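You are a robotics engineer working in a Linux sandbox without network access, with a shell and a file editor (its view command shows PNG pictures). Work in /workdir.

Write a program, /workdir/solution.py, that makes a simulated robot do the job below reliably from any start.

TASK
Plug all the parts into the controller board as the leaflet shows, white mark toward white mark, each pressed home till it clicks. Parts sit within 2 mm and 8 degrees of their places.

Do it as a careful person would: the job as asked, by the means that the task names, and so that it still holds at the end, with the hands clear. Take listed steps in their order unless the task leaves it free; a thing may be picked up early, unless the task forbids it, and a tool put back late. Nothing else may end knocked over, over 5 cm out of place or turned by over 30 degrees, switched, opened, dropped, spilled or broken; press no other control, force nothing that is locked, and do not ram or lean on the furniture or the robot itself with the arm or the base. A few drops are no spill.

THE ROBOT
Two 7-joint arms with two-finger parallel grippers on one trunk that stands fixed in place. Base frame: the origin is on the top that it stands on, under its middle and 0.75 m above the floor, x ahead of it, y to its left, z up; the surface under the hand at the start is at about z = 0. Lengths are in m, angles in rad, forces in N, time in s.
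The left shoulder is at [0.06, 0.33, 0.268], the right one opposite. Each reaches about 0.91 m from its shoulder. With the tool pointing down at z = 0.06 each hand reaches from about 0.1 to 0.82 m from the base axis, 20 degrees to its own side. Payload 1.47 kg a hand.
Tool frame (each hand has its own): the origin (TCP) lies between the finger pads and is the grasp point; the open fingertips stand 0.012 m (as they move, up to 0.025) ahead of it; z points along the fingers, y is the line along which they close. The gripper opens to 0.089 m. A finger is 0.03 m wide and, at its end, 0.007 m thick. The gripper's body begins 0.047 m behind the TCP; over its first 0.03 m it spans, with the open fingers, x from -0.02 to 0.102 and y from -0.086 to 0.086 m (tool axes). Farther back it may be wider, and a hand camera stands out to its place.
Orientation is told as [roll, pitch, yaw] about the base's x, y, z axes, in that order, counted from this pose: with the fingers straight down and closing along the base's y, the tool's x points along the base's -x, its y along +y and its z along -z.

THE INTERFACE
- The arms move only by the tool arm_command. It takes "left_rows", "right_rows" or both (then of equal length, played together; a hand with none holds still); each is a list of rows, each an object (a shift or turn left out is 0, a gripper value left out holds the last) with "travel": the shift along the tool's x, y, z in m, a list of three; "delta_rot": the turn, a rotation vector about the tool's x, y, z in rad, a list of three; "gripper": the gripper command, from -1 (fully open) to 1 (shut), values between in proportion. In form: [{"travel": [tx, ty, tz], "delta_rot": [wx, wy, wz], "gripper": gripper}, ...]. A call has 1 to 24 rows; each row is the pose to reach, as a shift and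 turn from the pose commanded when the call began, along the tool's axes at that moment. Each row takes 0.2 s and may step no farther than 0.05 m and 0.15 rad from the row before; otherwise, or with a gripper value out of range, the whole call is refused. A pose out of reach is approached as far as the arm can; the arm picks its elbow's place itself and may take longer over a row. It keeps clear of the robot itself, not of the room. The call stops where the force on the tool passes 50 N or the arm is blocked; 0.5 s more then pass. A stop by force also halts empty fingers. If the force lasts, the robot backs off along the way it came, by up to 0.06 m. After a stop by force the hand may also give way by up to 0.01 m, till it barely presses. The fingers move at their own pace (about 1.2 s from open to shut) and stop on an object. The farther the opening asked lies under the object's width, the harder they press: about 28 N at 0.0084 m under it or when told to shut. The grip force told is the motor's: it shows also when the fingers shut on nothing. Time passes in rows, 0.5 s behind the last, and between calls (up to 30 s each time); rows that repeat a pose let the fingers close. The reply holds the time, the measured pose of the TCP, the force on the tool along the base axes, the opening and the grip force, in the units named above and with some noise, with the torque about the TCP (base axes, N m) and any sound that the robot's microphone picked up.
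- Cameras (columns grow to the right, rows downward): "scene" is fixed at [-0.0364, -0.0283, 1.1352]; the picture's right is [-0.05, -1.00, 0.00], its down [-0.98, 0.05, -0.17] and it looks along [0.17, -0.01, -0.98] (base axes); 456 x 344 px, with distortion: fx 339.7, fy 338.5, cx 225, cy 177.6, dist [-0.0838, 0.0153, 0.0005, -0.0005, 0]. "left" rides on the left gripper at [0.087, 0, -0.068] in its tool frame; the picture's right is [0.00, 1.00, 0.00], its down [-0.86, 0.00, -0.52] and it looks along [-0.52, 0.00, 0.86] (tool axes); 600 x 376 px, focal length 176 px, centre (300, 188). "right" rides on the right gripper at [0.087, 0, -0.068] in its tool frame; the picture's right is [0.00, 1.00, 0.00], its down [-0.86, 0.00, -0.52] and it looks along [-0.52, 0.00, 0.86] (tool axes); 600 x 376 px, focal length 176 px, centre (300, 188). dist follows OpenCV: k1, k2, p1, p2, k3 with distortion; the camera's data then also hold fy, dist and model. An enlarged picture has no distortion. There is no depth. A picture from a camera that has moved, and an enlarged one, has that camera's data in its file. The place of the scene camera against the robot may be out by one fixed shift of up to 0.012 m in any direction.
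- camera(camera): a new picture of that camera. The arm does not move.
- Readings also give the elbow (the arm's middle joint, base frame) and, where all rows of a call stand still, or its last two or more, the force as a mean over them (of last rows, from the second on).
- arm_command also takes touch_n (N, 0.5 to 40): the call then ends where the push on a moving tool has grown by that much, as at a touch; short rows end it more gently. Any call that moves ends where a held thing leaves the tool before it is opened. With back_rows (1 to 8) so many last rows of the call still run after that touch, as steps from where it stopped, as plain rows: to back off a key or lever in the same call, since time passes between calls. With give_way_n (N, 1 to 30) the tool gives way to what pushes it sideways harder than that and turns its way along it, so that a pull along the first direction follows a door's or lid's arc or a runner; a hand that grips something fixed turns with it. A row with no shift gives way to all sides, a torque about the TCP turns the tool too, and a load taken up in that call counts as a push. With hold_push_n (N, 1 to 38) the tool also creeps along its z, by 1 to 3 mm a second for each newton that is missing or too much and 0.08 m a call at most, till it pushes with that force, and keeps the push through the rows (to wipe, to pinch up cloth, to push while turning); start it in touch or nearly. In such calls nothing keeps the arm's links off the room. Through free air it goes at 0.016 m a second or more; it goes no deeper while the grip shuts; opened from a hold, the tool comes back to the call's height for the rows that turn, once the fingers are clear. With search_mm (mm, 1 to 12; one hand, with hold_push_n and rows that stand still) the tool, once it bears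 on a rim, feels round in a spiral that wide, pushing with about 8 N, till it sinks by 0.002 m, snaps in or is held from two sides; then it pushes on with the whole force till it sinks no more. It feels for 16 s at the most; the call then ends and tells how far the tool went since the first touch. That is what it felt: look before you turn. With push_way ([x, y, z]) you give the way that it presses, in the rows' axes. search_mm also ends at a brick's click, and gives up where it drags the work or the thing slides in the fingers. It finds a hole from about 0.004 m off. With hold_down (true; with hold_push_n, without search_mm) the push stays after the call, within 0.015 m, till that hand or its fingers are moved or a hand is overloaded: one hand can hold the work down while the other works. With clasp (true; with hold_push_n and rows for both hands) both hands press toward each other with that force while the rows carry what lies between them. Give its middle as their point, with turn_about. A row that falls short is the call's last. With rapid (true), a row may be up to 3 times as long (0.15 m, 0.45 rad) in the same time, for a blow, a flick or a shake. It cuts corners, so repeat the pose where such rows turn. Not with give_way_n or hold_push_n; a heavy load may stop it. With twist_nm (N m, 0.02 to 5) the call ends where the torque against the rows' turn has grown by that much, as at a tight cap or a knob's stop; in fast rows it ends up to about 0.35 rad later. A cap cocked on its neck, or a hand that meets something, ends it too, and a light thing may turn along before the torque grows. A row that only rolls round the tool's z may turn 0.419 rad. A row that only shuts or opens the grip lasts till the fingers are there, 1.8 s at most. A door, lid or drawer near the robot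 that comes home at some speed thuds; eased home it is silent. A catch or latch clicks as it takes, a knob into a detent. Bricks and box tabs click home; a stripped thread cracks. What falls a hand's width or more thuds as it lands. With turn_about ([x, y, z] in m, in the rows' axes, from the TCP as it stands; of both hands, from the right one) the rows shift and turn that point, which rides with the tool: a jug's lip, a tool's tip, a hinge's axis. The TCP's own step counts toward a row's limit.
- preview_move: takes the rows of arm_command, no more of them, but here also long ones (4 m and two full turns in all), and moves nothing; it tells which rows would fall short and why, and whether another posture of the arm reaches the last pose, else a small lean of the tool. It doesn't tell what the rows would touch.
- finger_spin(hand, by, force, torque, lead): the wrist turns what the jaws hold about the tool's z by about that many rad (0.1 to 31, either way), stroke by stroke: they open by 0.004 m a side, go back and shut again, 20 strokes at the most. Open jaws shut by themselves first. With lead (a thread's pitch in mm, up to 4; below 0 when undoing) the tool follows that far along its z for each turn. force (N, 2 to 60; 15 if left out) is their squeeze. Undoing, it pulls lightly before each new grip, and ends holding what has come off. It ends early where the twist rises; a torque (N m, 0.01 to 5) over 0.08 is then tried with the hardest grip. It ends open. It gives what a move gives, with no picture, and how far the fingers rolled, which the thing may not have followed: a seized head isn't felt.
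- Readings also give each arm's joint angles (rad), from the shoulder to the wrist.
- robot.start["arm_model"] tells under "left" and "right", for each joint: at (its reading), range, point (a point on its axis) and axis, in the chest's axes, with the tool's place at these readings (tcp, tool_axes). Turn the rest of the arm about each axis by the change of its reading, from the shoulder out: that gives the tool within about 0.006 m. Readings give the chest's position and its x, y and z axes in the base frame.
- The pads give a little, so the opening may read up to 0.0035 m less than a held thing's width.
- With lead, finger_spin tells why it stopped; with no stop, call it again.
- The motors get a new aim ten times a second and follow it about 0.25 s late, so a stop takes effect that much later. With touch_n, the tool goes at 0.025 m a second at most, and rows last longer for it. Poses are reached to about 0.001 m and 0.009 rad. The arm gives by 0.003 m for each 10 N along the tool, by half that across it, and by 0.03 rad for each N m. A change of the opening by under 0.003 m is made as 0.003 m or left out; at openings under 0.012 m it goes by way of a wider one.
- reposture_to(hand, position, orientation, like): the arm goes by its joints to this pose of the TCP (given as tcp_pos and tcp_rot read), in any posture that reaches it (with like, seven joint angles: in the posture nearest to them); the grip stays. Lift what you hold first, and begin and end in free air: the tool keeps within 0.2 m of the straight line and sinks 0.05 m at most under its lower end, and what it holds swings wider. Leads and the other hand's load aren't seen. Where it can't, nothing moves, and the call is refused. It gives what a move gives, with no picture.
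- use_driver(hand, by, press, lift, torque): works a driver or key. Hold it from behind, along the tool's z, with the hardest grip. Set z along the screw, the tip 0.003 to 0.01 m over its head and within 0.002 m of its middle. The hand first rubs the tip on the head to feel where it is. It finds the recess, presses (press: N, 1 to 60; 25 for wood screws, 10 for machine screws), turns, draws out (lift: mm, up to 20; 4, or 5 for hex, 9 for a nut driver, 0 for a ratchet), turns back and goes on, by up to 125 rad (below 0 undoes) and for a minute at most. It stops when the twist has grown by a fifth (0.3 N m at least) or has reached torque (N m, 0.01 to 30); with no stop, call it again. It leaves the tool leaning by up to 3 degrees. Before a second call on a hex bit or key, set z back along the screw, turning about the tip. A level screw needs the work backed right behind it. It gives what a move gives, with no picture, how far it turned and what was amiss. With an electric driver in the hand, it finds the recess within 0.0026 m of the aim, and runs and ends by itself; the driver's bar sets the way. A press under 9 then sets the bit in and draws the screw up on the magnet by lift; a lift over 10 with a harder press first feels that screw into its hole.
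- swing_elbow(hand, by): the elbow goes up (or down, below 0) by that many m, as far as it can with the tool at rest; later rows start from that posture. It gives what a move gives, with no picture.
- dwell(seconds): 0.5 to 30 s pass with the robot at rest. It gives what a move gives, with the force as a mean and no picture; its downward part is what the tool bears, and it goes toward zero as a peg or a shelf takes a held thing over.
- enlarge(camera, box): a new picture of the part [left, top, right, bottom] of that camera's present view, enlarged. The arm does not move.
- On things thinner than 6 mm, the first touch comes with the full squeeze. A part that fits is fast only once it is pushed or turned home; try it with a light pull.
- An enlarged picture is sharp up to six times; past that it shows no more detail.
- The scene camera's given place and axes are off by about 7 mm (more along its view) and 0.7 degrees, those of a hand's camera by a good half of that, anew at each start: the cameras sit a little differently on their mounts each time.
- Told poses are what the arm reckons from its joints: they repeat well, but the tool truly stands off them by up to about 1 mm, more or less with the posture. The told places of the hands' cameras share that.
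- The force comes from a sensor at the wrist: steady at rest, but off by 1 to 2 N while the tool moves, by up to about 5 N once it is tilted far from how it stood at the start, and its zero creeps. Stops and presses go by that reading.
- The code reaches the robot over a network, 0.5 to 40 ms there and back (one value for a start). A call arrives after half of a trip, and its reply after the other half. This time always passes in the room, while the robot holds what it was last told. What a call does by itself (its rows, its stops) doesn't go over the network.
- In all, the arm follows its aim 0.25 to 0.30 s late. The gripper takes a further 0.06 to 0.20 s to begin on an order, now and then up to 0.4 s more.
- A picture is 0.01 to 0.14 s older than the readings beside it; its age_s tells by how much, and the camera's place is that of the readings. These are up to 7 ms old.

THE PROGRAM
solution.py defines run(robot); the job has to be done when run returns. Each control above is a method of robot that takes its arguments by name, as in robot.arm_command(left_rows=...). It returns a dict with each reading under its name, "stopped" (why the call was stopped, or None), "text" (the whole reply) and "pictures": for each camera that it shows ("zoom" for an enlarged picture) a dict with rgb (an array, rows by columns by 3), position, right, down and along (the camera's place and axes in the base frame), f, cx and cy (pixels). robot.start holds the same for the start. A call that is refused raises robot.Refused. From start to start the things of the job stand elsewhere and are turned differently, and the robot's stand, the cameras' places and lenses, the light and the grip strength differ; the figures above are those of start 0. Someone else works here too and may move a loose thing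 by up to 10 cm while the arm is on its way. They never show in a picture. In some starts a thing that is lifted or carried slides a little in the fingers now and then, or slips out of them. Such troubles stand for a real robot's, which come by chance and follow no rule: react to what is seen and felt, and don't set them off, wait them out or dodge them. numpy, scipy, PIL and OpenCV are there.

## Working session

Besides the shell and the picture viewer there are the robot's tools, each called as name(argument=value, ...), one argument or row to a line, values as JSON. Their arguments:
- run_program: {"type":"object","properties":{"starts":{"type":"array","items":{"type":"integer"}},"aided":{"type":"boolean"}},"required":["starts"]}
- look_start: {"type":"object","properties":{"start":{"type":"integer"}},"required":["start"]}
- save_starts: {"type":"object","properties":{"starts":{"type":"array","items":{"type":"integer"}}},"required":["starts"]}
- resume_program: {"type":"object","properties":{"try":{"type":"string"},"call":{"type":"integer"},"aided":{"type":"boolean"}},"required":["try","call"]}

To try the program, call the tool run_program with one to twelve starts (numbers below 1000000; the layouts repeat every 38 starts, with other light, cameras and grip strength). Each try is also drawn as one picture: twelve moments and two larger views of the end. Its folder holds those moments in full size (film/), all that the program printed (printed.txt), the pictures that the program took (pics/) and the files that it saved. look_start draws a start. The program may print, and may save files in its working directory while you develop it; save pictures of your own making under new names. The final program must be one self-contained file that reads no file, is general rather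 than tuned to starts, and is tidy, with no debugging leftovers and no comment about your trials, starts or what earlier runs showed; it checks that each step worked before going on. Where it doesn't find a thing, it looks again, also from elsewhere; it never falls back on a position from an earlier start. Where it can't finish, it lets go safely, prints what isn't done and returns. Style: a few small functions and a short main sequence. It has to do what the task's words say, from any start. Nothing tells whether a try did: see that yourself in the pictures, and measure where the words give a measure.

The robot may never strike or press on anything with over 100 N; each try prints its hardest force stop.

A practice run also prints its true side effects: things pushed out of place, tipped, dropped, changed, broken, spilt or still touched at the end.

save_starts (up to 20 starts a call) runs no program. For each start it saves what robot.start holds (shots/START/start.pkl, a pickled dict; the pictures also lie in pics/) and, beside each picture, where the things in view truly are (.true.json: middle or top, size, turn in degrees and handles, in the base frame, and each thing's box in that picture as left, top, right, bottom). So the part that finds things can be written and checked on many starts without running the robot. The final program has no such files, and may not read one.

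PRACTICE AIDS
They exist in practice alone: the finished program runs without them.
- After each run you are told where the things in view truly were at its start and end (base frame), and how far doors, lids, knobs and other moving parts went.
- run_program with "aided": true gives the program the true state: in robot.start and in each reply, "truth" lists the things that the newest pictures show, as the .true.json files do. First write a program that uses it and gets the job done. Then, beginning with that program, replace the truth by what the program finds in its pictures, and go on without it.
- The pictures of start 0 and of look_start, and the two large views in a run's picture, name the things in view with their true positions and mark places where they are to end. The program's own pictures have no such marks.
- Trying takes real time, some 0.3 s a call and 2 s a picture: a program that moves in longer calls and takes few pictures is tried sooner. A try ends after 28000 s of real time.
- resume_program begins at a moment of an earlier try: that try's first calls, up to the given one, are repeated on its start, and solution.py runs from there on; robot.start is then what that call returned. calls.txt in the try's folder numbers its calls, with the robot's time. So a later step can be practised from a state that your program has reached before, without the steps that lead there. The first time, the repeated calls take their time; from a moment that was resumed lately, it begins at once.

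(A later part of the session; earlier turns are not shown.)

```bash
cd /workdir && cat src/a_head.py src/b_kin.py src/c_parts.py src/d_view.py
```

```text
"""Plug the loose parts into the controller board, in the leaflet's order, mark toward mark.

The hand cameras are calibrated on the board's white marks and map the table. Each part is found by
matching its shape to the pictures, stood up if it lies, and pressed into its socket till it clicks.
Poses are 4 x 4 matrices in the base frame; lengths are in metres unless a table says mm.
"""
from collections import Counter, namedtuple
from contextlib import suppress
from functools import cached_property
from itertools import cycle, pairwise, product

import cv2
import numpy as np
from scipy.optimize import least_squares, linear_sum_assignment, minimize
from scipy.sparse.csgraph import dijkstra
from scipy.spatial.transform import Rotation

MM = 0.001
UP = np.array([0, 0, 1.0])


# ---------------------------------------------------------------- geometry

def turn(axis, angle):
    """Rotation matrices about one coordinate axis."""
    angle = np.asarray(angle, float)
    matrix = np.zeros(angle.shape + (3, 3))
    i, j = (axis + 1) % 3, (axis + 2) % 3
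    matrix[..., axis, axis] = 1
    matrix[..., i, i] = matrix[..., j, j] = np.cos(angle)
    matrix[..., j, i] = np.sin(angle)
    matrix[..., i, j] = -np.sin(angle)
    return matrix


def pose(position=(0, 0, 0), rotation=np.eye(3)):
    matrix = np.eye(4)
    matrix[:3, :3], matrix[:3, 3] = rotation, position
    return matrix


def apply(frame, points):
    return np.asarray(points) @ frame[:3, :3].T + frame[:3, 3]


def raised(frame, height):
    return pose((0, 0, height)) @ frame


def rotvec(rotation):
    return Rotation.from_matrix(rotation).as_rotvec()


def close(first, second, distance, angle):
    """Whether two poses differ by less than a distance and an angle."""
    return (np.linalg.norm(first[:3, 3] - second[:3, 3]) < distance
            and (first[:3, :3] * second[:3, :3]).sum() > 1 + 2 * np.cos(angle))


def wrap(angle):
    return (angle + np.pi) % (2 * np.pi) - np.pi


def grid(*axes):
    return np.stack(np.meshgrid(*axes, indexing='ij'), -1)


def sheet(corner, shape, grain):
    """A level grid of points, rows along x and columns along y."""
    return corner + grain * grid(np.arange(shape[0]), np.arange(shape[1]), [0])[:, :, 0]


# ---------------------------------------------------------------- the arms' build

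SIDES = {'left': 1, 'right': -1}
SHOULDER = {side: np.array([0.06, 0.33 * sign, 0.268]) for side, sign in SIDES.items()}
JOINT_SIGN = {'left': np.array([-1, 1, -1, 1, -1, 1, -1]), 'right': np.ones(7)}
UPPER_ARM, FOREARM, HAND = np.array([[0.0525, 0, 0.293], [-0.0775, 0, 0.3425], [-0.076, 0, 0.2468]])
JOINT_LOW = np.array([-3.054, -2.024, -3.054, -0.05, -3.054, -1.658, -3.054])
JOINT_HIGH = np.array([3.054, 2.059, 3.054, 3.159, 3.054, 3.106, 3.054])
DOWN = np.diag([-1.0, 1.0, -1.0])
CAMERA = np.array([0.087, 0, -0.068])


def forward(side, joints):
    """Elbow, wrist, TCP and tool axes at these joint angles."""
    q = np.moveaxis(joints * JOINT_SIGN[side], -1, 0)
    upper = turn(2, q[0]) @ turn(1, q[1]) @ turn(2, q[2])
    fore = upper @ turn(1, q[3])
    hand = fore @ turn(2, q[4]) @ turn(1, q[5])
    elbow = SHOULDER[side] + upper @ UPPER_ARM
    wrist = elbow + fore @ FOREARM
    return elbow, wrist, wrist + hand @ HAND, hand @ turn(2, q[6] + np.pi)


def inverse(side, tool):
    """The postures that reach a tool pose without folding the arm onto itself, sampled over the last joint."""
    q7, branch = grid(np.linspace(-3, 3, 121), [1, -1]).reshape(-1, 2).T
    hand = tool[:3, :3] @ turn(2, np.pi - q7)
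    reach = tool[:3, 3] - hand @ HAND - SHOULDER[side]
    a, b = np.linalg.norm(UPPER_ARM), np.linalg.norm(FOREARM)
    with np.errstate(invalid='ignore'):
        q4 = np.arccos(UPPER_ARM @ FOREARM / a / b) + np.arccos(((reach ** 2).sum(1) - a * a - b * b) / (2 * a * b))
        x, y, z = np.einsum('nji,nj->in', hand, reach)
        q6 = branch * np.arccos((turn(1, -q4) @ UPPER_ARM + FOREARM)[:, 2] / np.hypot(x, z)) - np.arctan2(x, z)
        q5 = np.pi - np.arctan2(y, x * np.cos(q6) + z * np.sin(q6))
        upper = hand @ turn(1, -q6) @ turn(2, -q5) @ turn(1, -q4)
        q = np.stack([np.arctan2(upper[:, 1, 2], upper[:, 0, 2]), np.arccos(upper[:, 2, 2]),
                      np.arctan2(upper[:, 2, 1], -upper[:, 2, 0]), q4, q5, q6, q7], 1)
        q = wrap(np.vstack([q, q * [1, -1, 1, 1, 1, 1, 1] + [np.pi, 0, np.pi, 0, 0, 0, 0]])) * JOINT_SIGN[side]
        folded = q[:, 3] + 0.25 * np.maximum(np.abs(q[:, 5] - 1.1) - 0.7, 0) > 2.95
        return q[((q > JOINT_LOW + 0.06) & (q < JOINT_HIGH - 0.06)).all(1) & ~folded]


def viewpoint(camera, yaw, pitch):
    """The tool pose that puts the hand's camera at a point."""
    rotation = turn(2, yaw) @ turn(1, pitch) @ DOWN
    return pose(camera - rotation @ CAMERA, rotation)


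# ---------------------------------------------------------------- the parts' shapes (mm)
# A part's frame has its origin under the middle of its foot, z up, and the white mark toward -x.

HUES = {'blue': 220, 'green': 135, 'red': 1, 'yellow': 52, 'brown': 20, 'orange': 29, 'purple': 264, 'screen': 70}
COLOURS = ['floor', *HUES, 'black', 'metal', 'mark', 'hole']
Face = namedtuple('Face', 'colour corners normal')


def box(colour, depth, width, low, high, x=0, y=0):
    """The faces of a box; one of no depth or height is a patch on another's face."""
    corners = MM * grid([x - depth / 2, x + depth / 2], [y - width / 2, y + width / 2], [low, high])
    sides = [(2, 1)] if low == high else [(0, int(x > 0))] if depth == 0 else product(range(3), (0, 1))
    return [Face(colour, corners.take(end, axis).reshape(4, 3)[[0, 1, 3, 2]], (2 * end - 1) * np.eye(3)[axis])
            for axis, end in sides]


def drum(colour, diameter, low, high):
    """The mantle, which has no one normal, and the ends of a cylinder; one of no height is a round patch."""
    ring = turn(2, np.arange(24) * np.pi / 12)[:, :, 0] * diameter / 2
    foot, top = MM * (ring + (0, 0, low)), MM * (ring + (0, 0, high))
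    faces = [Face(colour, np.vstack([foot, top]), np.zeros(3)), Face(colour, foot, -UP), Face(colour, top, UP)]
    return faces[2:] if low == high else faces


def shell(low, high, step):
    """Points all over the faces of a box."""
    points = grid(*(np.linspace(a, b, int((b - a) / step) + 2) for a, b in zip(low, high)))
    return points[(np.isclose(points, low) | np.isclose(points, high)).any(3)]


def skin(solid, round):
    """Points all over a solid."""
    corners = np.vstack([face.corners for face in solid])
    if round:
        return np.linspace(corners[:24], corners[24:48], 24).reshape(-1, 3)
    return shell(corners.min(0), corners.max(0), 1.5 * MM)


class Kind:
    """A kind of part: its telling colour, its solids as lists of faces and how many turns of it look alike.

    Its socket's rim and, once it is seated, its foot lie so many mm over the board; the socket is wider by a wall.
    """

    def __init__(self, name, colour, solids, turns=1, round=False, rim=8, foot=4, wall=2.5):
        self.name, self.colour, self.turns, self.round = name, colour, turns, round
        self.rim, self.foot, self.wall = rim * MM, foot * MM, wall * MM
        self.faces = [face for solid in solids for face in solid]
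        self.corners = np.vstack([face.corners for face in self.faces])
        self.ends = np.cumsum([0] + [len(face.corners) for face in self.faces])
        self.normals = np.array([face.normal for face in self.faces])
        self.levels = np.array([solid[0].corners[:, 2].mean() for solid in solids for _ in solid])
        self.colours = np.array([0] + [COLOURS.index(face.colour) for face in self.faces])
        self.tints = {face.colour for face in self.faces}
        self.size = np.ptp(self.corners, axis=0)
        self.middle, self.area = self.size * UP / 2, (self.size / MM).prod() ** (2 / 3)
        self.spot = np.vstack([face.corners for face in self.faces if face.colour == colour]).mean(0)
        self.skin = np.vstack([skin(solid, round) for solid in solids])
        sides = [0] if round else np.arange(4 // turns) * np.pi / 2
        self.rests = [np.eye(3), *(self.settle(turn(2, side)) for side in sides), turn(1, np.pi)]

    def settle(self, roll):
        """How the part lies on one of its sides."""
        leans = turn(1, np.radians(np.arange(-115, -65, 0.5))) @ roll
        return leans[np.argmax(((self.corners - self.middle) @ leans[:, 2].T).min(0))]

    def resting(self, rotation, x, y, floor):
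        """The pose in which the part, turned so, has its middle over a point and rests on a level."""
        shift = -rotation @ self.middle
        return pose((x + shift[0], y + shift[1], floor - (self.corners @ rotation[2]).min()), rotation)

    def alike(self, first, second):
        """Whether two poses are turned so much the same that they call for the same handling."""
        across, upright = first[:3, 0] @ second[:3, 0], first[2, 2] > 0.7
        if first[:3, 2] @ second[:3, 2] < 0.9:
            return False
        if upright and self.turns == 1:
            return across > 0.9
        return self.round or abs(across) > 0.9


def plug(ways):
    width = 0.8 + 7.6 * ways
    body = box('green', 15, width, 8, 23.7) + box('mark', 4, 11, 23.7, 23.7, -5.3)
    for y in 7.5 * (np.arange(ways) - (ways - 1) / 2):
        body += box('hole', 0, 4.4, 11.8, 16.6, 7.5, y) + box('metal', 4, 4, 23.7, 23.7, 1.5, y)
    return Kind(f'{ways}-way plug', 'green', [box('green', 12, width - 1.3, 0, 8), body])


def fuse(colour):
    blades = [box('metal', 2, 8, 0, 9, y=y) for y in (-8.5, 8.5)]
    solids = [*blades, box(colour, 8, 27.5, 9, 28), box(colour, 10, 29.5, 28, 31)]
    return Kind(f'{colour} fuse', colour, solids, turns=2, rim=11)


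PLUGS, FUSES = [plug(ways) for ways in (2, 3, 4)], [fuse('yellow'), fuse('red')]
RELAY = Kind('relay', 'blue', [
    box('black', 27, 21, 0, 7),
    box('blue', 28, 22, 7, 33.5) + box('mark', 4.4, 13, 33.5, 33.5, -10.7) + box('mark', 3, 14.5, 33.5, 33.5, 4.4)])
CAPACITOR = Kind('capacitor', 'brown', [
    drum('brown', 21.8, 0, 35) + drum('metal', 17, 35, 35) + box('mark', 5, 6.5, 35, 35, -8.3)
    + box('mark', 0, 6, 2, 34, -10.9)], round=True)
DRIVER = Kind('motor driver', 'red', [
    box('black', 21, 15.5, 0, 8), box('red', 23, 17, 8, 10) + box('mark', 4, 12, 10, 10, -9),
    box('red', 16, 15, 10, 22.6, 1.8)])
BUZZER = Kind('buzzer', 'black', [drum('black', 24.7, 0, 19) + drum('mark', 5, 19, 19)], turns=12, round=True)
PROCESSOR = Kind('processor', 'purple', [
    box('black', 24, 50, 0, 9), box('purple', 27, 53, 9, 11) + box('mark', 4.5, 14.5, 11, 11, -11),
    box('metal', 18, 22, 11, 14, y=7.5), box('metal', 8, 8, 11, 14.5, y=-22.5)])
KNOB = Kind('knob', 'orange', [drum('orange', 20.7, 0, 18) + box('mark', 9, 3, 18, 18, -5.6)],
            round=True, rim=19, foot=9, wall=-2)
DISPLAY = Kind('display', 'screen', [
    box('black', 27, 54, 0, 8),
    box('blue', 31, 57.5, 8, 17.7) + box('screen', 19, 50, 17.7, 17.7, 3) + box('mark', 4, 14, 17.7, 17.7, -12)])


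class Socket(namedtuple('Socket', 'kind x y')):
    """The kind of part that a socket takes and its place in the board's frame (mm)."""

    def seat(self, board):
        return board @ pose((self.x * MM, self.y * MM, self.kind.foot))

    def corners(self, board):
        outline = self.kind.corners * (*(1 + 2 * self.kind.wall / self.kind.size[:2]), 0) + (self.x * MM, self.y * MM, 0)
        return apply(board, np.vstack([outline, outline + self.kind.rim * UP]))

    def tints(self):
        return {self.kind.colour} if self.kind in PLUGS + FUSES else set()


# In the leaflet's order.
SOCKETS = [Socket(kind, x, y) for kind, x, row in (
    (PLUGS[0], 82, [110]), (PLUGS[1], 82, [60]), (PLUGS[2], 82, [5]), (FUSES[0], 82, [-58]), (FUSES[1], 82, [-112]),
    (RELAY, 25.7, [110, 60, 10]), (CAPACITOR, 27.6, [-55, -110]), (DRIVER, -27.1, [110, 60]), (BUZZER, -27.1, [-110]),
    (PROCESSOR, -27.1, [-22]), (KNOB, -75.8, [-25, -95]), (DISPLAY, -77.8, [80])) for y in row]


# ---------------------------------------------------------------- pictures and the board

class View:
    """A hand camera's picture; the camera's told place is corrected by the arm's calibration."""

    def __init__(self, arm, picture, rgb):
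        self.arm, self.rgb, self.focal, self.opening = arm, rgb, picture['f'], arm.width
        self.centre = np.array([picture['cx'], picture['cy']]) - 0.5
        axes = Rotation.from_matrix(np.array([picture[name] for name in ('right', 'down', 'along')]).T)
        self.told = pose(picture['position'], axes.as_matrix())

    def camera(self):
        return self.told @ self.arm.mount

    def project(self, points):
        seen = apply(np.linalg.inv(self.camera()), points)
        return seen[..., :2] / np.maximum(seen[..., 2:], 0.01) * self.focal + self.centre

    def hit(self, pixels, height):
        """Where the rays of these pixels meet a level plane."""
        camera = self.camera()
        rays = (pixels - self.centre) / self.focal @ camera[:3, :2].T + camera[:3, 2]
        return camera[:3, 3] + rays * (height - camera[2, 3]) / np.minimum(rays[..., 2:], -0.01)

    def sample(self, points):
        """The colours seen at a sheet of points; black outside the picture and behind the gripper."""
        pixels = self.project(points).astype(np.float32)
        rgb = cv2.remap(cv2.GaussianBlur(self.rgb, (0, 0), 0.7), pixels, None, cv2.INTER_LINEAR)
        aside, down = np.abs(pixels[..., 0] - self.centre[0]) / self.focal, (pixels[..., 1] - self.centre[1]) / self.focal
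        rgb[(down > 0.72) | (down > 0.08 + self.opening / 2) & (aside > 3 * self.opening) & (aside < 3 * self.opening + 0.12 + down)] = 0
        return rgb


MARKS = MM * np.array([(x, y, 0) for x, row in (
    (70.1, (110, 60, 5)), (6.2, (110, 60, 10)), (10.4, (-55, -110)), (-43.7, (110, 60)), (-45.3, (-22,)),
    (-97.4, (80,)), (-90.8, (-25, -95))) for y in row])
SCREWS = list(product((-0.089, 0.089), (-0.134, 0.134)))
BOARD_SIZE, BOARD_TOP = np.array([0.22, 0.31]), 0.017


def find_marks(view, slack):
    """The pixels at the middles of white patches that measure 10 x 4 mm, give or take a share."""
    scale = view.focal / (view.camera()[2, 3] - BOARD_TOP)
    kernel = np.ones((int(0.006 * scale) * 2 + 1,) * 2, np.uint8)
    bright = cv2.morphologyEx(cv2.GaussianBlur(view.rgb, (0, 0), 0.7).min(2), cv2.MORPH_TOPHAT, kernel)
    peak = cv2.dilate(bright, np.ones((int(0.0012 * scale) * 2 + 3,) * 2, np.uint8))
    _, labels, stats, _ = cv2.connectedComponentsWithStats(((bright > peak // 2) & (peak > 35)).astype(np.uint8))
    found = []
    for label, (left, top, width, height, area) in enumerate(stats):
        if area > 16 and max(width, height) < 0.025 * scale:
            pixels = np.argwhere(labels[top:top + height, left:left + width] == label)[:, ::-1] + (left, top)
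            points = view.hit(pixels, BOARD_TOP)
            short, long = np.sqrt(12 * np.abs(np.linalg.eigvalsh(np.cov(points[:, :2].T))))
            if abs(short / 0.0046 - 1) < 0.12 + slack and abs(long / 0.0104 - 1) < slack:
                found.append(view.project(points.mean(0)))
    return np.array(found).reshape(-1, 2)


def match_marks(view, pixels, board):
    """Pair the found pixels with those of the board's marks that their sockets don't hide."""
    gaps = np.linalg.norm(view.hit(pixels, board[2, 3])[:, None] - apply(board, MARKS), axis=2)
    camera = apply(np.linalg.inv(board), view.camera()[:3, 3])
    found, marks = np.nonzero((gaps < 0.004) & (camera[0] < MARKS[:, 0] + 0.15 * camera[2]))
    return view, pixels[found], MARKS[marks]


def find_board(view, pixels):
    """The board's pose that puts the most of its marks on found ones, or None."""
    seen, marks = view.hit(pixels, BOARD_TOP)[:, :2] @ [1, 1j], MARKS[:, :2] @ [1, 1j]
    a, b, c, d = np.indices((len(seen),) * 2 + (len(marks),) * 2).reshape(4, -1)
    spin = (seen[a] - seen[b]) / (marks[c] - marks[d] + 1e-9)
    likely = (c < d) & (np.abs(marks[c] - marks[d]) > 0.07) & (np.abs(np.abs(spin) - 1) < 0.12)
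    spin, middle = spin[likely], (seen[a] - spin * marks[c])[likely]
    counts = [np.clip(1 - (np.abs(seen[:, None] - m - s * marks).min(0) / 0.003) ** 2, 0, 1).sum()
              for s, m in zip(spin, middle)]
    if max(counts, default=0) < 5.2:
        return None
    spin, middle, camera = spin[np.argmax(counts)], middle[np.argmax(counts)], view.camera()[:3, 3]
    return pose(camera + ((middle.real, middle.imag, BOARD_TOP) - camera) / abs(spin), turn(2, np.angle(spin)))


def nudged(frame, change):
    """A pose changed by (x, y, yaw)."""
    return pose(frame[:3, 3] + (*change[:2], 0), turn(2, change[2]) @ frame[:3, :3])


def mark_errors(matches, board):
    return np.concatenate([(view.hit(pixels, board[2, 3]) - apply(board, marks))[:, :2].ravel()
                           for view, pixels, marks in matches]) / (0.2 * MM)


def calibrate(arm, views, board):
    """Fit the camera's mount and the board's pose to the marks in several views; give that pose, or None."""
    def errors(values):
        arm.mount = pose(values[:3], Rotation.from_rotvec(values[3:6]).as_matrix())
        return np.r_[mark_errors(matches, nudged(board, values[6:])), values[:3] / 0.008, values[3:6] / 0.015]

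    values = np.zeros(9)
    for slack in (0.2, 0.1):
        sightings = [(view, find_marks(view, slack)) for view in views]
        matches = [match_marks(view, pixels, seen) for view, pixels in sightings
                   if (seen := find_board(view, pixels)) is not None]
        if len(matches) < 3:
            return None
        values = least_squares(errors, values, loss='soft_l1', x_scale=0.001).x
        errors(values)
    return nudged(board, values[6:])


def sight_board(view, board, point):
    """The board's pose corrected by the marks in a view, most by those near a point; None if they are too few."""
    def errors(values):
        return np.r_[weights * mark_errors([matched], nudged(board, values)), values[2] / 0.01]

    pixels = find_marks(view, 0.15)
    if (seen := find_board(view, pixels)) is not None:
        board = raised(seen, BOARD_TOP - seen[2, 3])
    matched = match_marks(view, pixels, board)
    distances = np.linalg.norm(apply(board, matched[2]) - point, axis=1)
    if len(distances) < 2 and not (distances < 0.03).any():
        return None
    weights = np.repeat(1 / np.hypot(1, distances / 0.05), 2)
    return nudged(board, least_squares(errors, np.zeros(3), loss='soft_l1', x_scale=0.001).x)
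```

```bash
cd /workdir && cat src/e_find.py
```

```text
# ---------------------------------------------------------------- telling colours

def ramp(value, zero, one):
    return np.clip((value - zero) / (one - zero), 0, 1)


def disc(radius):
    return cv2.getStructuringElement(cv2.MORPH_ELLIPSE, (2 * radius + 1,) * 2)


def white_balance(view, board):
    """The camera's colour cast, taken from the grey tray on both sides of the board."""
    spots = grid(np.r_[-0.1:0.1:0.004], np.r_[-0.35:-0.17:0.004, 0.17:0.35:0.004], [-0.012])[:, :, 0]
    rgb = view.sample(apply(board, spots))
    grey = np.median(rgb[rgb.any(2)], axis=0)
    return grey / grey.mean()


def surround(values, grain):
    """The median of values from 0 to 1.7 over a hand's width round each point of a flat picture."""
    coarse = cv2.resize(np.uint8(150 * values), None, fx=grain / 0.005, fy=grain / 0.005, interpolation=cv2.INTER_AREA)
    return cv2.resize(cv2.medianBlur(coarse, 25), values.shape[::-1]) / np.float32(150)


def chroma(rgb):
    """The strength of colours, which glare leaves as it is."""
    return np.sqrt(np.ptp(rgb ** 2.2, axis=-1))


def board_green(view, board):
    """The strength of the board's own green in a view."""
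    rgb = view.sample(apply(board, sheet(np.r_[BOARD_SIZE, 0] / -2, BOARD_SIZE // 0.005, 0.005))) / view.arm.cast / 255
    greens = chroma(rgb)[(rgb.argmax(2) == 1) & (np.ptp(rgb, axis=2) > 0.1)]
    return np.median(greens) if len(greens) else 0


def read_colours(rgb, grain, backdrop):
    """How much each point of a flat picture looks like each colour, like the tray and like the table (0 to 1).

    Green counts only where it is stronger than what is round it and than that of a backdrop.
    """
    hue, saturation, value = cv2.split(cv2.cvtColor(rgb, cv2.COLOR_RGB2HSV))
    tinted, shown = ramp(saturation, 0.07, 0.15), value > 0
    as_tray = np.where(shown, value * (1 + 0.38 * tinted), np.median(value[shown]) if shown.any() else 0.5)
    light, strength = np.maximum(surround(as_tray, grain), 0.15), chroma(rgb)
    bright, glaring = value / light, np.clip(0.95 / light, 1.06, 1.25)
    vivid = ramp(saturation, 0.1, 0.2) * ramp(saturation * bright, 0.04, 0.09)
    looks = {name: vivid * ramp(np.abs((hue - own + 180) % 360 - 180), 19, 9) for name, own in HUES.items()}
    looks['green'] *= np.maximum(ramp(saturation * bright, 0.25, 0.36), ramp(saturation, 0.4, 0.52))
    looks['green'] *= ramp(strength / (np.maximum(surround(strength, grain), 1.1 * backdrop) + 0.01), 1.05, 1.3)
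    looks['white'] = ramp(saturation, 0.18, 0.08) * ramp(bright, (1 + glaring) / 2, glaring)
    looks['black'] = ramp(bright, 0.85, 0.55) * ramp(saturation * bright, 0.09, 0.04)
    looks['tray'] = (1 - tinted) * ramp(bright, 0.55, 0.85) * (1 - looks['white'])
    looks['table'] = tinted * ramp(np.abs(hue - 142), 40, 25) * ramp(bright, 0.2, 0.35) * (1 - looks['green'])
    for name, channel, operation in ('mark', rgb.min(2), cv2.MORPH_TOPHAT), ('hole', value, cv2.MORPH_BLACKHAT):
        looks[name] = ramp(cv2.morphologyEx(channel / light, operation, disc(int(0.0045 / grain))), 0.05, 0.25)
    looks['mark'] = np.maximum(looks['mark'], 0.35 * looks['white'])
    return {name: share * shown for name, share in looks.items()} | {'shown': shown}


def colour_scores(looks):
    """What a point adds to a match if the part shows this or that of COLOURS there."""
    white, black, tray, table = (looks[name] for name in ('white', 'black', 'tray', 'table'))
    coloured, plain = np.max([looks[name] for name in HUES], axis=0), 0.3 * white - 0.7 * (tray + table)
    return np.stack([0 * white, *(1.4 * looks[name] - 0.4 * coloured + plain for name in HUES),
                     black - 0.6 * coloured - 0.7 * table - 0.35 * tray,
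                     0.7 * white + 0.2 * black - 0.6 * coloured - 0.7 * table - 0.1 * tray,
                     *(coloured + plain + 2.6 * looks[name] - 0.8 for name in ('mark', 'hole'))]).astype(np.float32)


def edge_scores(rgb, grain):
    """What an outline adds to a match where it passes between two rows, and between two columns."""
    smooth = np.sqrt(cv2.GaussianBlur(rgb, (0, 0), max(0.3 * MM / grain, 0.6)))
    steps = np.array([np.abs(np.roll(smooth, -1, axis) - smooth).max(2) for axis in (0, 1)]) * MM / grain
    shown = cv2.erode(np.uint8(rgb.any(2)), disc(3))
    return (steps / (np.hypot(*steps) + 0.05) - 0.2) * shown * 4 * MM / grain


# ---------------------------------------------------------------- matching shapes to pictures

# The board's pose, and the corners and tints of the things that are known to be there.
Known = namedtuple('Known', 'board things')


class Patch:
    """What one view shows round a point, laid flat at that point's height and freed of its colour cast.

    Within the outlines of known things, only other tints than their own count as seen.
    """

    def __init__(self, view, point, grain, known, size=(0.112, 0.112)):
        self.eye, self.grain, self.corner = view.camera()[:3, 3], grain, point - np.r_[size, 0] / 2
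        self.shape = np.rint(np.divide(size, grain)).astype(int)
        self.weight = (grain / MM) ** 2 * (self.eye[2] - point[2]) / np.linalg.norm(self.eye - point)
        self.rgb = np.float32(view.sample(sheet(self.corner, self.shape, grain)) / view.arm.cast / 255)
        backdrop, self.novel = np.zeros(self.shape, np.float32), np.ones(self.shape, np.float32)
        covered, window = self.cover(rectangle(known.board, BOARD_SIZE))
        backdrop[window] = covered * board_green(view, known.board)
        looks = read_colours(self.rgb, grain, backdrop)
        for corners, tints in known.things:
            covered, window = self.cover(corners)
            own, other = (np.max([looks[name][window] * (name in names) for name in HUES], axis=0)
                          for names in (tints, HUES.keys() - tints))
            self.novel[window] *= np.maximum(1 - covered, other - own)
        self.looks = {name: share * self.novel for name, share in looks.items()}

    @cached_property
    def scores(self):
        return colour_scores(self.looks), edge_scores(self.rgb, self.grain) * self.novel

    def canvas(self, points):
        """A blank canvas round where some points show, its window in the patch, and the points on it in 1/16 cells."""
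        rays = points - self.eye
        flat = (self.eye + rays * (self.corner[2] - self.eye[2]) / rays[:, 2:] - self.corner)[:, :2] / self.grain
        low, high = np.clip([flat.min(0) - 3, flat.max(0) + 4], [[0], [1]], [self.shape - 1, self.shape]).astype(int)
        return np.zeros(high - low, np.uint8), tuple(map(slice, low, high)), np.int32((flat - low)[:, ::-1] * 16)

    def cover(self, points):
        """Which cells of a window lie within the outline of some points or just beside it, and that window."""
        canvas, window, outline = self.canvas(points)
        return cv2.dilate(cv2.fillConvexPoly(canvas, cv2.convexHull(outline), 1, shift=4), disc(int(MM / self.grain))), window

    def draw(self, kind, placed):
        """The number of the face that the part, so placed, shows at each point of a window, and that window."""
        canvas, window, corners = self.canvas(apply(placed, kind.corners))
        eye = (self.eye - placed[:3, 3]) @ placed[:3, :3]
        facing = ((eye - kind.corners[kind.ends[:-1]]) * kind.normals).sum(1) >= 0
        for face in np.argsort(-np.abs(kind.levels - eye[2]), kind='stable'):
            if facing[face]:
                outline = cv2.convexHull(corners[kind.ends[face]:kind.ends[face + 1]])
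                cv2.fillConvexPoly(canvas, outline, int(face) + 1, shift=4)
        return canvas, (slice(None), *window)

    def score(self, kind, placed, edges=True):
        """What speaks for the part being so placed, less what speaks against it, in square mm."""
        canvas, window = self.draw(kind, placed)
        areas, (across, along) = (scores[window] for scores in self.scores)
        total = np.take_along_axis(areas, kind.colours[canvas][None], 0).sum()
        if edges:
            total += across[:-1][canvas[1:] != canvas[:-1]].sum() + along[:, :-1][canvas[:, 1:] != canvas[:, :-1]].sum()
        return self.weight * total - 30 * (placed[2, 2] < -0.7)

    def belief(self, kind, placed):
        """How well the part, so placed, matches and stands out from what is round it; 1 or more if it is plainly there."""
        inside, (canvas, window) = np.zeros(self.shape, np.uint8), self.draw(kind, placed)
        inside[window[1:]] = canvas
        ring = cv2.dilate(inside, disc(int(0.006 / self.grain))) * (cv2.dilate(inside, disc(int(0.002 / self.grain))) == 0) > 0
        clutter = np.max([self.looks[name][ring] for name in HUES if name != 'green'], axis=0).sum()
        telling = max(self.novel[inside > 0].sum() / (np.count_nonzero(inside) + 1), 0.35)
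        return self.score(kind, placed) / (kind.area * telling) - 2 * clutter / (self.looks['shown'][ring].sum() + 1)


def refine(kind, patches, start, step, uneven=False, edges=True):
    """The best matching pose near a start, and its score; on uneven ground the part may also rise and lean."""
    middle = apply(start, kind.middle)

    def moved(values):
        x, y, yaw, z, *lean = np.r_[values, np.zeros(3)][:6] * MM
        return (pose(middle + (x, y, z), Rotation.from_rotvec(50 * np.r_[lean, yaw]).as_matrix()) @ pose(-middle) @ start)

    def cost(values):
        return 0.6 * (values[3:] ** 2).sum() - np.mean([patch.score(kind, moved(values), edges) for patch in patches])

    count = 6 if uneven else 3
    found = minimize(cost, np.zeros(count), method='Nelder-Mead', options={
        'initial_simplex': np.vstack([np.zeros(count), step * np.eye(count)]), 'xatol': step / 10, 'fatol': 10})
    return -found.fun, moved(found.x)


def match(kind, patches, spot, floor):
    """The ways in which a part may rest with its telling colour over a spot: (score, pose), best first."""
    def spun(rest, over, count):
        rotations = turn(2, np.arange(count) * 2 * np.pi / count) @ rest
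        return [kind.resting(rotation, *(over - rotation @ (kind.spot - kind.middle))[:2], floor) for rotation in rotations]

    def best_turns(rest, over):
        scores = [(sum(patch.score(kind, guess, False) for patch in patches), guess) for guess in spun(rest, over, 24)]
        return [guess for _, guess in distinct(kind, scores)]

    rough = []
    for rest in kind.rests:
        _, centred = refine(kind, patches, best_turns(rest, spot)[0], 4, edges=False)
        rough += [refine(kind, patches, guess, 2, edges=False) for guess in best_turns(rest, apply(centred, kind.spot))[:3]]
    fine = distinct(kind, [refine(kind, patches, placed, 1.5) for _, placed in sorted(rough, key=lambda entry: -entry[0])[:6]])
    return distinct(kind, fine + [refine(kind, patches, guess, 2) for (_, placed), count in zip(fine, (4, 2))
                                  for guess in spun(placed[:3, :3], apply(placed, kind.spot), count)[1:]])


def distinct(kind, matches):
    kept = []
    for score, placed in sorted(matches, key=lambda entry: -entry[0]):
        if not any(kind.alike(placed, other) for _, other in kept):
            kept.append((score, placed))
    return kept


# ---------------------------------------------------------------- the map of the table

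CORNER, CELLS = np.array([-0.15, -1.0, 0]), (1000, 2000)
TRAY_SIZE, TRAY_FLOOR, TRAY_RIM = np.array([0.277, 0.84]), 0.005, 0.009
HOLDERS = [(0, -0.2155), (-0.0845, -0.3645)]
ROBOT_FEET = [((0.06, 0.33), 0.075, 0.34), ((0.06, -0.33), 0.075, 0.34), ((-0.03, 0), 0.07, 1.0), ((0.03, 0), 0.055, 0.11)]


def cells(points):
    """The map's row and column under each point."""
    index = np.clip(np.rint((points[..., :2] - CORNER[:2]) / MM).astype(int), 0, np.subtract(CELLS, 1))
    return index[..., 0], index[..., 1]


def stamp(heights, points, height):
    """Raise the map to a height within the outline of some points."""
    outline = cv2.convexHull(np.c_[cells(points)[::-1]].astype(np.int32))
    left, top, width, depth = cv2.boundingRect(outline)
    window = heights[top:top + depth, left:left + width]
    np.maximum(window, cv2.fillConvexPoly(np.zeros_like(window), outline - (left, top), height), out=window)


def rectangle(frame, size, middle=(0, 0)):
    return apply(frame, np.c_[middle + np.array([(1, 1), (1, -1), (-1, -1), (-1, 1)]) * size / 2, np.zeros(4)])


def find_tray(table, board):
    """The pose at which the tray's outline has the table's colour just outside it and not just inside."""
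    def outline(size):
        corners = rectangle(np.eye(4), size)
        return np.linspace(corners, np.roll(corners, 1, axis=0), 60).reshape(-1, 3)

    def contrast(frame):
        return table[cells(apply(frame, outer))].mean() - table[cells(apply(frame, inner))].mean()

    outer, inner, tray = outline(TRAY_SIZE + 0.006), outline(TRAY_SIZE - 0.006), board
    for step, count in ((0.004, 6), (0.001, 3)):
        steps = step * np.arange(-count, count + 1)
        tray = max((nudged(tray, (x, y, 2 * yaw)) for x, y, yaw in product(steps, repeat=3)), key=contrast)
    return tray


def overview(view, height, known):
    """The colours that a view shows at each second cell of the map."""
    return Patch(view, CORNER + (*np.multiply(CELLS, MM / 2), height), 2 * MM, known, np.multiply(CELLS, MM)).looks


def map_ground(views, board):
    """The heights of the tray and the robot's feet, those of what stands about, and where table or tray lie open."""
    table = [overview(view, 0.004, Known(board, []))['table'] for view in views]
    table = np.float32([cv2.resize(cv2.blur(share, (3, 3)), CELLS[::-1]) for share in table])
    tray = find_tray(table.mean(0), board)
    ground = np.zeros(CELLS, np.float32)
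    stamp(ground, rectangle(tray, TRAY_SIZE + 0.002), TRAY_RIM)
    level = cv2.morphologyEx(np.uint8(table.max(0) > 0.6), cv2.MORPH_OPEN, disc(4)) | (ground > 0)
    labels = cv2.connectedComponents(level)[1]
    level = cv2.morphologyEx(np.uint8(labels == labels[cells(tray[:3, 3])]), cv2.MORPH_CLOSE, disc(28))
    ground[cv2.erode(np.uint8(ground > 0), np.ones((15, 15), np.uint8)) > 0] = TRAY_FLOOR
    for holder in HOLDERS:
        stamp(ground, rectangle(tray, (0.013, 0.037), holder), 0.017)
    for middle, radius, height in ROBOT_FEET:
        stamp(ground, middle + radius * turn(2, np.arange(24) * np.pi / 12)[:, :2, 0], height)
    # What else stands on the table is taken for a steep slope that goes on rising away from the robot.
    standing = cv2.fillConvexPoly(np.zeros_like(level), cv2.convexHull(cv2.findNonZero(level)), 1) > level
    standing = cv2.morphologyEx(np.uint8(standing), cv2.MORPH_OPEN, disc(12))
    depth = cv2.distanceTransform(standing, cv2.DIST_L2, 3)
    far = cells(tray[:3, 3])[0]
    depth[far:] = np.maximum.accumulate(standing[far:]).cumsum(0)
    slopes = np.float32(np.minimum(2 * MM * depth + 0.01 * (depth > 0), 0.28))
    return ground, slopes, (level > 0) & (np.maximum(ground, slopes) < 0.02)


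def colour_spots(views, colours, allowed, height, known):
    """The middles of the blobs of some colours, where no view shows bare ground; steep views count most."""
    points = sheet(CORNER + height * UP, np.array(CELLS) // 2, 2 * MM)
    shares, total, bare = dict.fromkeys(colours, 0), 1e-6, 0
    for view in views:
        looks, rays = overview(view, height, known), view.camera()[:3, 3] - points
        weight = (rays[..., 2] / np.linalg.norm(rays, axis=2)) ** 4
        shares = {colour: share + weight * looks[colour] for colour, share in shares.items()}
        total += weight * np.maximum(looks['shown'], 0.2)
        bare = np.maximum(bare, cv2.erode(looks['table'] + looks['tray'], disc(1)))
    for colour, share in shares.items():
        blobs = cv2.GaussianBlur(share / total * (1 - 0.7 * bare), (0, 0), 3)
        peaks = np.argwhere((blobs == cv2.dilate(blobs, disc(9))) & (blobs > 0.1) & allowed[::2, ::2])
        for peak in sorted(peaks, key=lambda peak: -blobs[tuple(peak)])[:10]:
            near = tuple(np.clip(peak + grid(*[np.arange(-12, 13)] * 2).reshape(-1, 2), 0, np.subtract(blobs.shape, 1)).T)
            yield colour, np.average(points[near], 0, np.maximum(blobs[near] - blobs[tuple(peak)] / 2, 0))


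def nearest_patches(views, spot, known):
    """The patches round a spot of the three nearest views that show it."""
    clear = [view for view in views if view.sample(sheet(spot - (0.01, 0.01, 0), (2, 2), 0.02)).any(2).all()]
    clear.sort(key=lambda view: np.linalg.norm(view.camera()[:3, 3] - spot))
    return [Patch(view, spot, 0.7 * MM, known) for view in clear[:3]]


class Part:
    """A part as last seen: its pose, how much better that matched than others, the views of it and how many were close."""

    def __init__(self, kind, placed, margin=0):
        self.kind, self.pose, self.margin, self.patches, self.looks = kind, placed, margin, [], 0

    def middle(self):
        return apply(self.pose, self.kind.middle)

    def corners(self):
        return apply(self.pose, self.kind.corners)

    def near(self, other):
        return np.linalg.norm((self.middle() - other.middle())[:2]) < 0.024


def share_out(sightings, kinds):
    """One part for each of the listed kinds, so chosen among (score, part) that they match best in all."""
    sites = {}
    for score, part in sorted(sightings, key=lambda entry: -entry[0]):
        site = sites.setdefault(next((first for first in sites if part.near(first)), part), {})
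        site.setdefault(part.kind, (score, part))
    table = [[site.get(kind, (0, None)) for kind in kinds] for site in sites.values()]
    scores = np.reshape([[score for score, _ in row] for row in table], (len(table), len(kinds)))
    return [table[i][j][1] for i, j in zip(*linear_sum_assignment(-scores)) if scores[i, j]]


class Bench:
    """The map of what stands on the table, with the board and the parts as last seen."""

    def __init__(self, ground, slopes, level, board, seated):
        self.ground, self.slopes, self.level, self.seated, self.loose = ground, slopes, level, seated, []
        self.place(board)

    def place(self, board):
        self.board, self.fixed = board, self.ground.copy()
        stamp(self.fixed, rectangle(board, BOARD_SIZE), BOARD_TOP)
        for socket in SOCKETS:
            stamp(self.fixed, socket.corners(board), BOARD_TOP + socket.kind.rim)

    def plugged(self):
        return [Part(socket.kind, socket.seat(self.board)) for socket in self.seated]

    def missing(self):
        needed = Counter(socket.kind for socket in SOCKETS if socket not in self.seated)
        return needed - Counter(part.kind for part in self.loose)

    def known(self, loose=()):
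        """The board with its screws and sockets, the parts in them and these loose ones."""
        return Known(self.board, [(rectangle(self.board, 0.024, screw), {'yellow', 'orange'}) for screw in SCREWS]
                     + [(socket.corners(self.board), socket.tints()) for socket in SOCKETS]
                     + [(part.corners(), part.kind.tints) for part in [*self.plugged(), *loose]])

    def heights(self, without=None):
        heights = np.maximum(self.fixed, self.slopes)
        for part in self.loose + self.plugged():
            if part is not without:
                stamp(heights, part.corners(), part.corners()[:, 2].max())
        return heights

    def ground_under(self, kind, placed, margin):
        """The heights under a part and a margin round it."""
        spots = kind.middle + (kind.size / 2 + margin) * grid(*[np.linspace(-1, 1, 15)] * 3).reshape(-1, 3)
        return self.fixed[cells(apply(placed, spots))]

    def uneven(self, part):
        """Whether a part may be leaning on something."""
        heights = self.ground_under(part.kind, part.pose, MM)
        in_holder = part.kind in FUSES and part.pose[2, 2] > 0.9 and not self.on_board(part.middle())
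        return not in_holder and (np.ptp(heights) > MM or heights.max() > BOARD_TOP + MM)

    def on_board(self, point):
        return (self.fixed > self.ground)[cells(point)]

    def identify(self, kind, patches, spot, guesses=()):
        """The part of this kind that the patches show best near a spot, on the ground or on a socket's rim."""
        heights = self.ground_under(kind, pose(spot), 0.008 * (kind in FUSES and not self.on_board(spot)))
        floors = {min(np.percentile(heights, 30), 0.021)}
        if self.on_board(spot) and heights.max() > BOARD_TOP + MM:
            floors = {BOARD_TOP, min(heights.max(), 0.028)}
        matches = distinct(kind, [entry for floor in floors for entry in match(kind, patches, spot, floor)])
        if len(patches) > 1 and self.uneven(Part(kind, matches[0][1])):
            starts = [*guesses, *(placed for _, placed in matches[:4])]
            matches = distinct(kind, matches + [refine(kind, patches, placed, 2, True) for placed in starts])
        return Part(kind, matches[0][1], matches[0][0] - max((score for score, _ in matches[1:]), default=0))

    def sightings(self, views, allowed, height, also):
        """The missing parts that two or more views show and none denies, as (score, part).

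        They are sought at about a height, by their telling colours and also by some others that they may have.
        """
        tells, known = {kind: {kind.colour} | kind.tints & also for kind in self.missing()}, self.known(self.loose)
        for colour, spot in colour_spots(views, set().union(*tells.values()), allowed, height, known):
            patches = nearest_patches(views, spot, known)
            for kind in tells if len(patches) > 1 else []:
                if colour in tells[kind]:
                    part = self.identify(kind, patches, spot)
                    beliefs = [patch.belief(kind, part.pose) for patch in patches]
                    if np.mean(beliefs) > 0.4 and min(beliefs) > -0.2:
                        part.patches = patches if self.on_board(spot) else []
                        yield np.mean(beliefs) * kind.area, part

    def seek(self, views):
        """Add the missing parts that the views show: in the open, else on the board, else at the foot of other things."""
        on_board = self.fixed > self.ground
        ahead = cv2.dilate(np.uint8(self.level), np.ones((161, 1), np.uint8)) > 0
        about = (ahead | (self.slopes > 0)) & (self.slopes < 0.1) & (self.ground < 0.02)
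        for allowed, height, also in ((self.level & ~on_board, 0.012, set()), (on_board, 0.033, {'black'}),
                                      (about & ~on_board, 0.012, {'black'})):
            if kinds := list(self.missing().elements()):
                self.loose += share_out(self.sightings(views, allowed, height, also), kinds)
        footprints = np.zeros(CELLS, np.uint8)
        for part in self.loose:
            stamp(footprints, part.corners(), 1)
        self.slopes = np.minimum(self.slopes, 2 * MM * np.maximum(cv2.distanceTransform(1 - footprints, cv2.DIST_L2, 3) - 10, 0))

    def inspect(self, part, view):
        """Fit a part anew with one more close view; tell whether that view shows it."""
        spot = apply(part.pose, part.kind.spot)
        part.patches = [Patch(view, spot, 0.4 * MM, self.known()), *part.patches[:3]]
        seen = self.identify(part.kind, part.patches, spot, [part.pose])
        part.pose, part.margin = refine(part.kind, part.patches[:1], seen.pose, 1)[1], seen.margin
        part.looks += 1
        beliefs = [patch.belief(part.kind, part.pose) for patch in part.patches]
        return np.mean(beliefs) > 0.4 and beliefs[0] > -0.05

    def doubtful(self, part):
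        """Whether a part needs another close view, from elsewhere."""
        unsure_of_mark = part.kind.turns == 1 and part.pose[2, 2] > 0.7 and part.margin < 100
        return part.looks < (3 if part.margin < 25 else 2 if unsure_of_mark or self.uneven(part) else 1)
```

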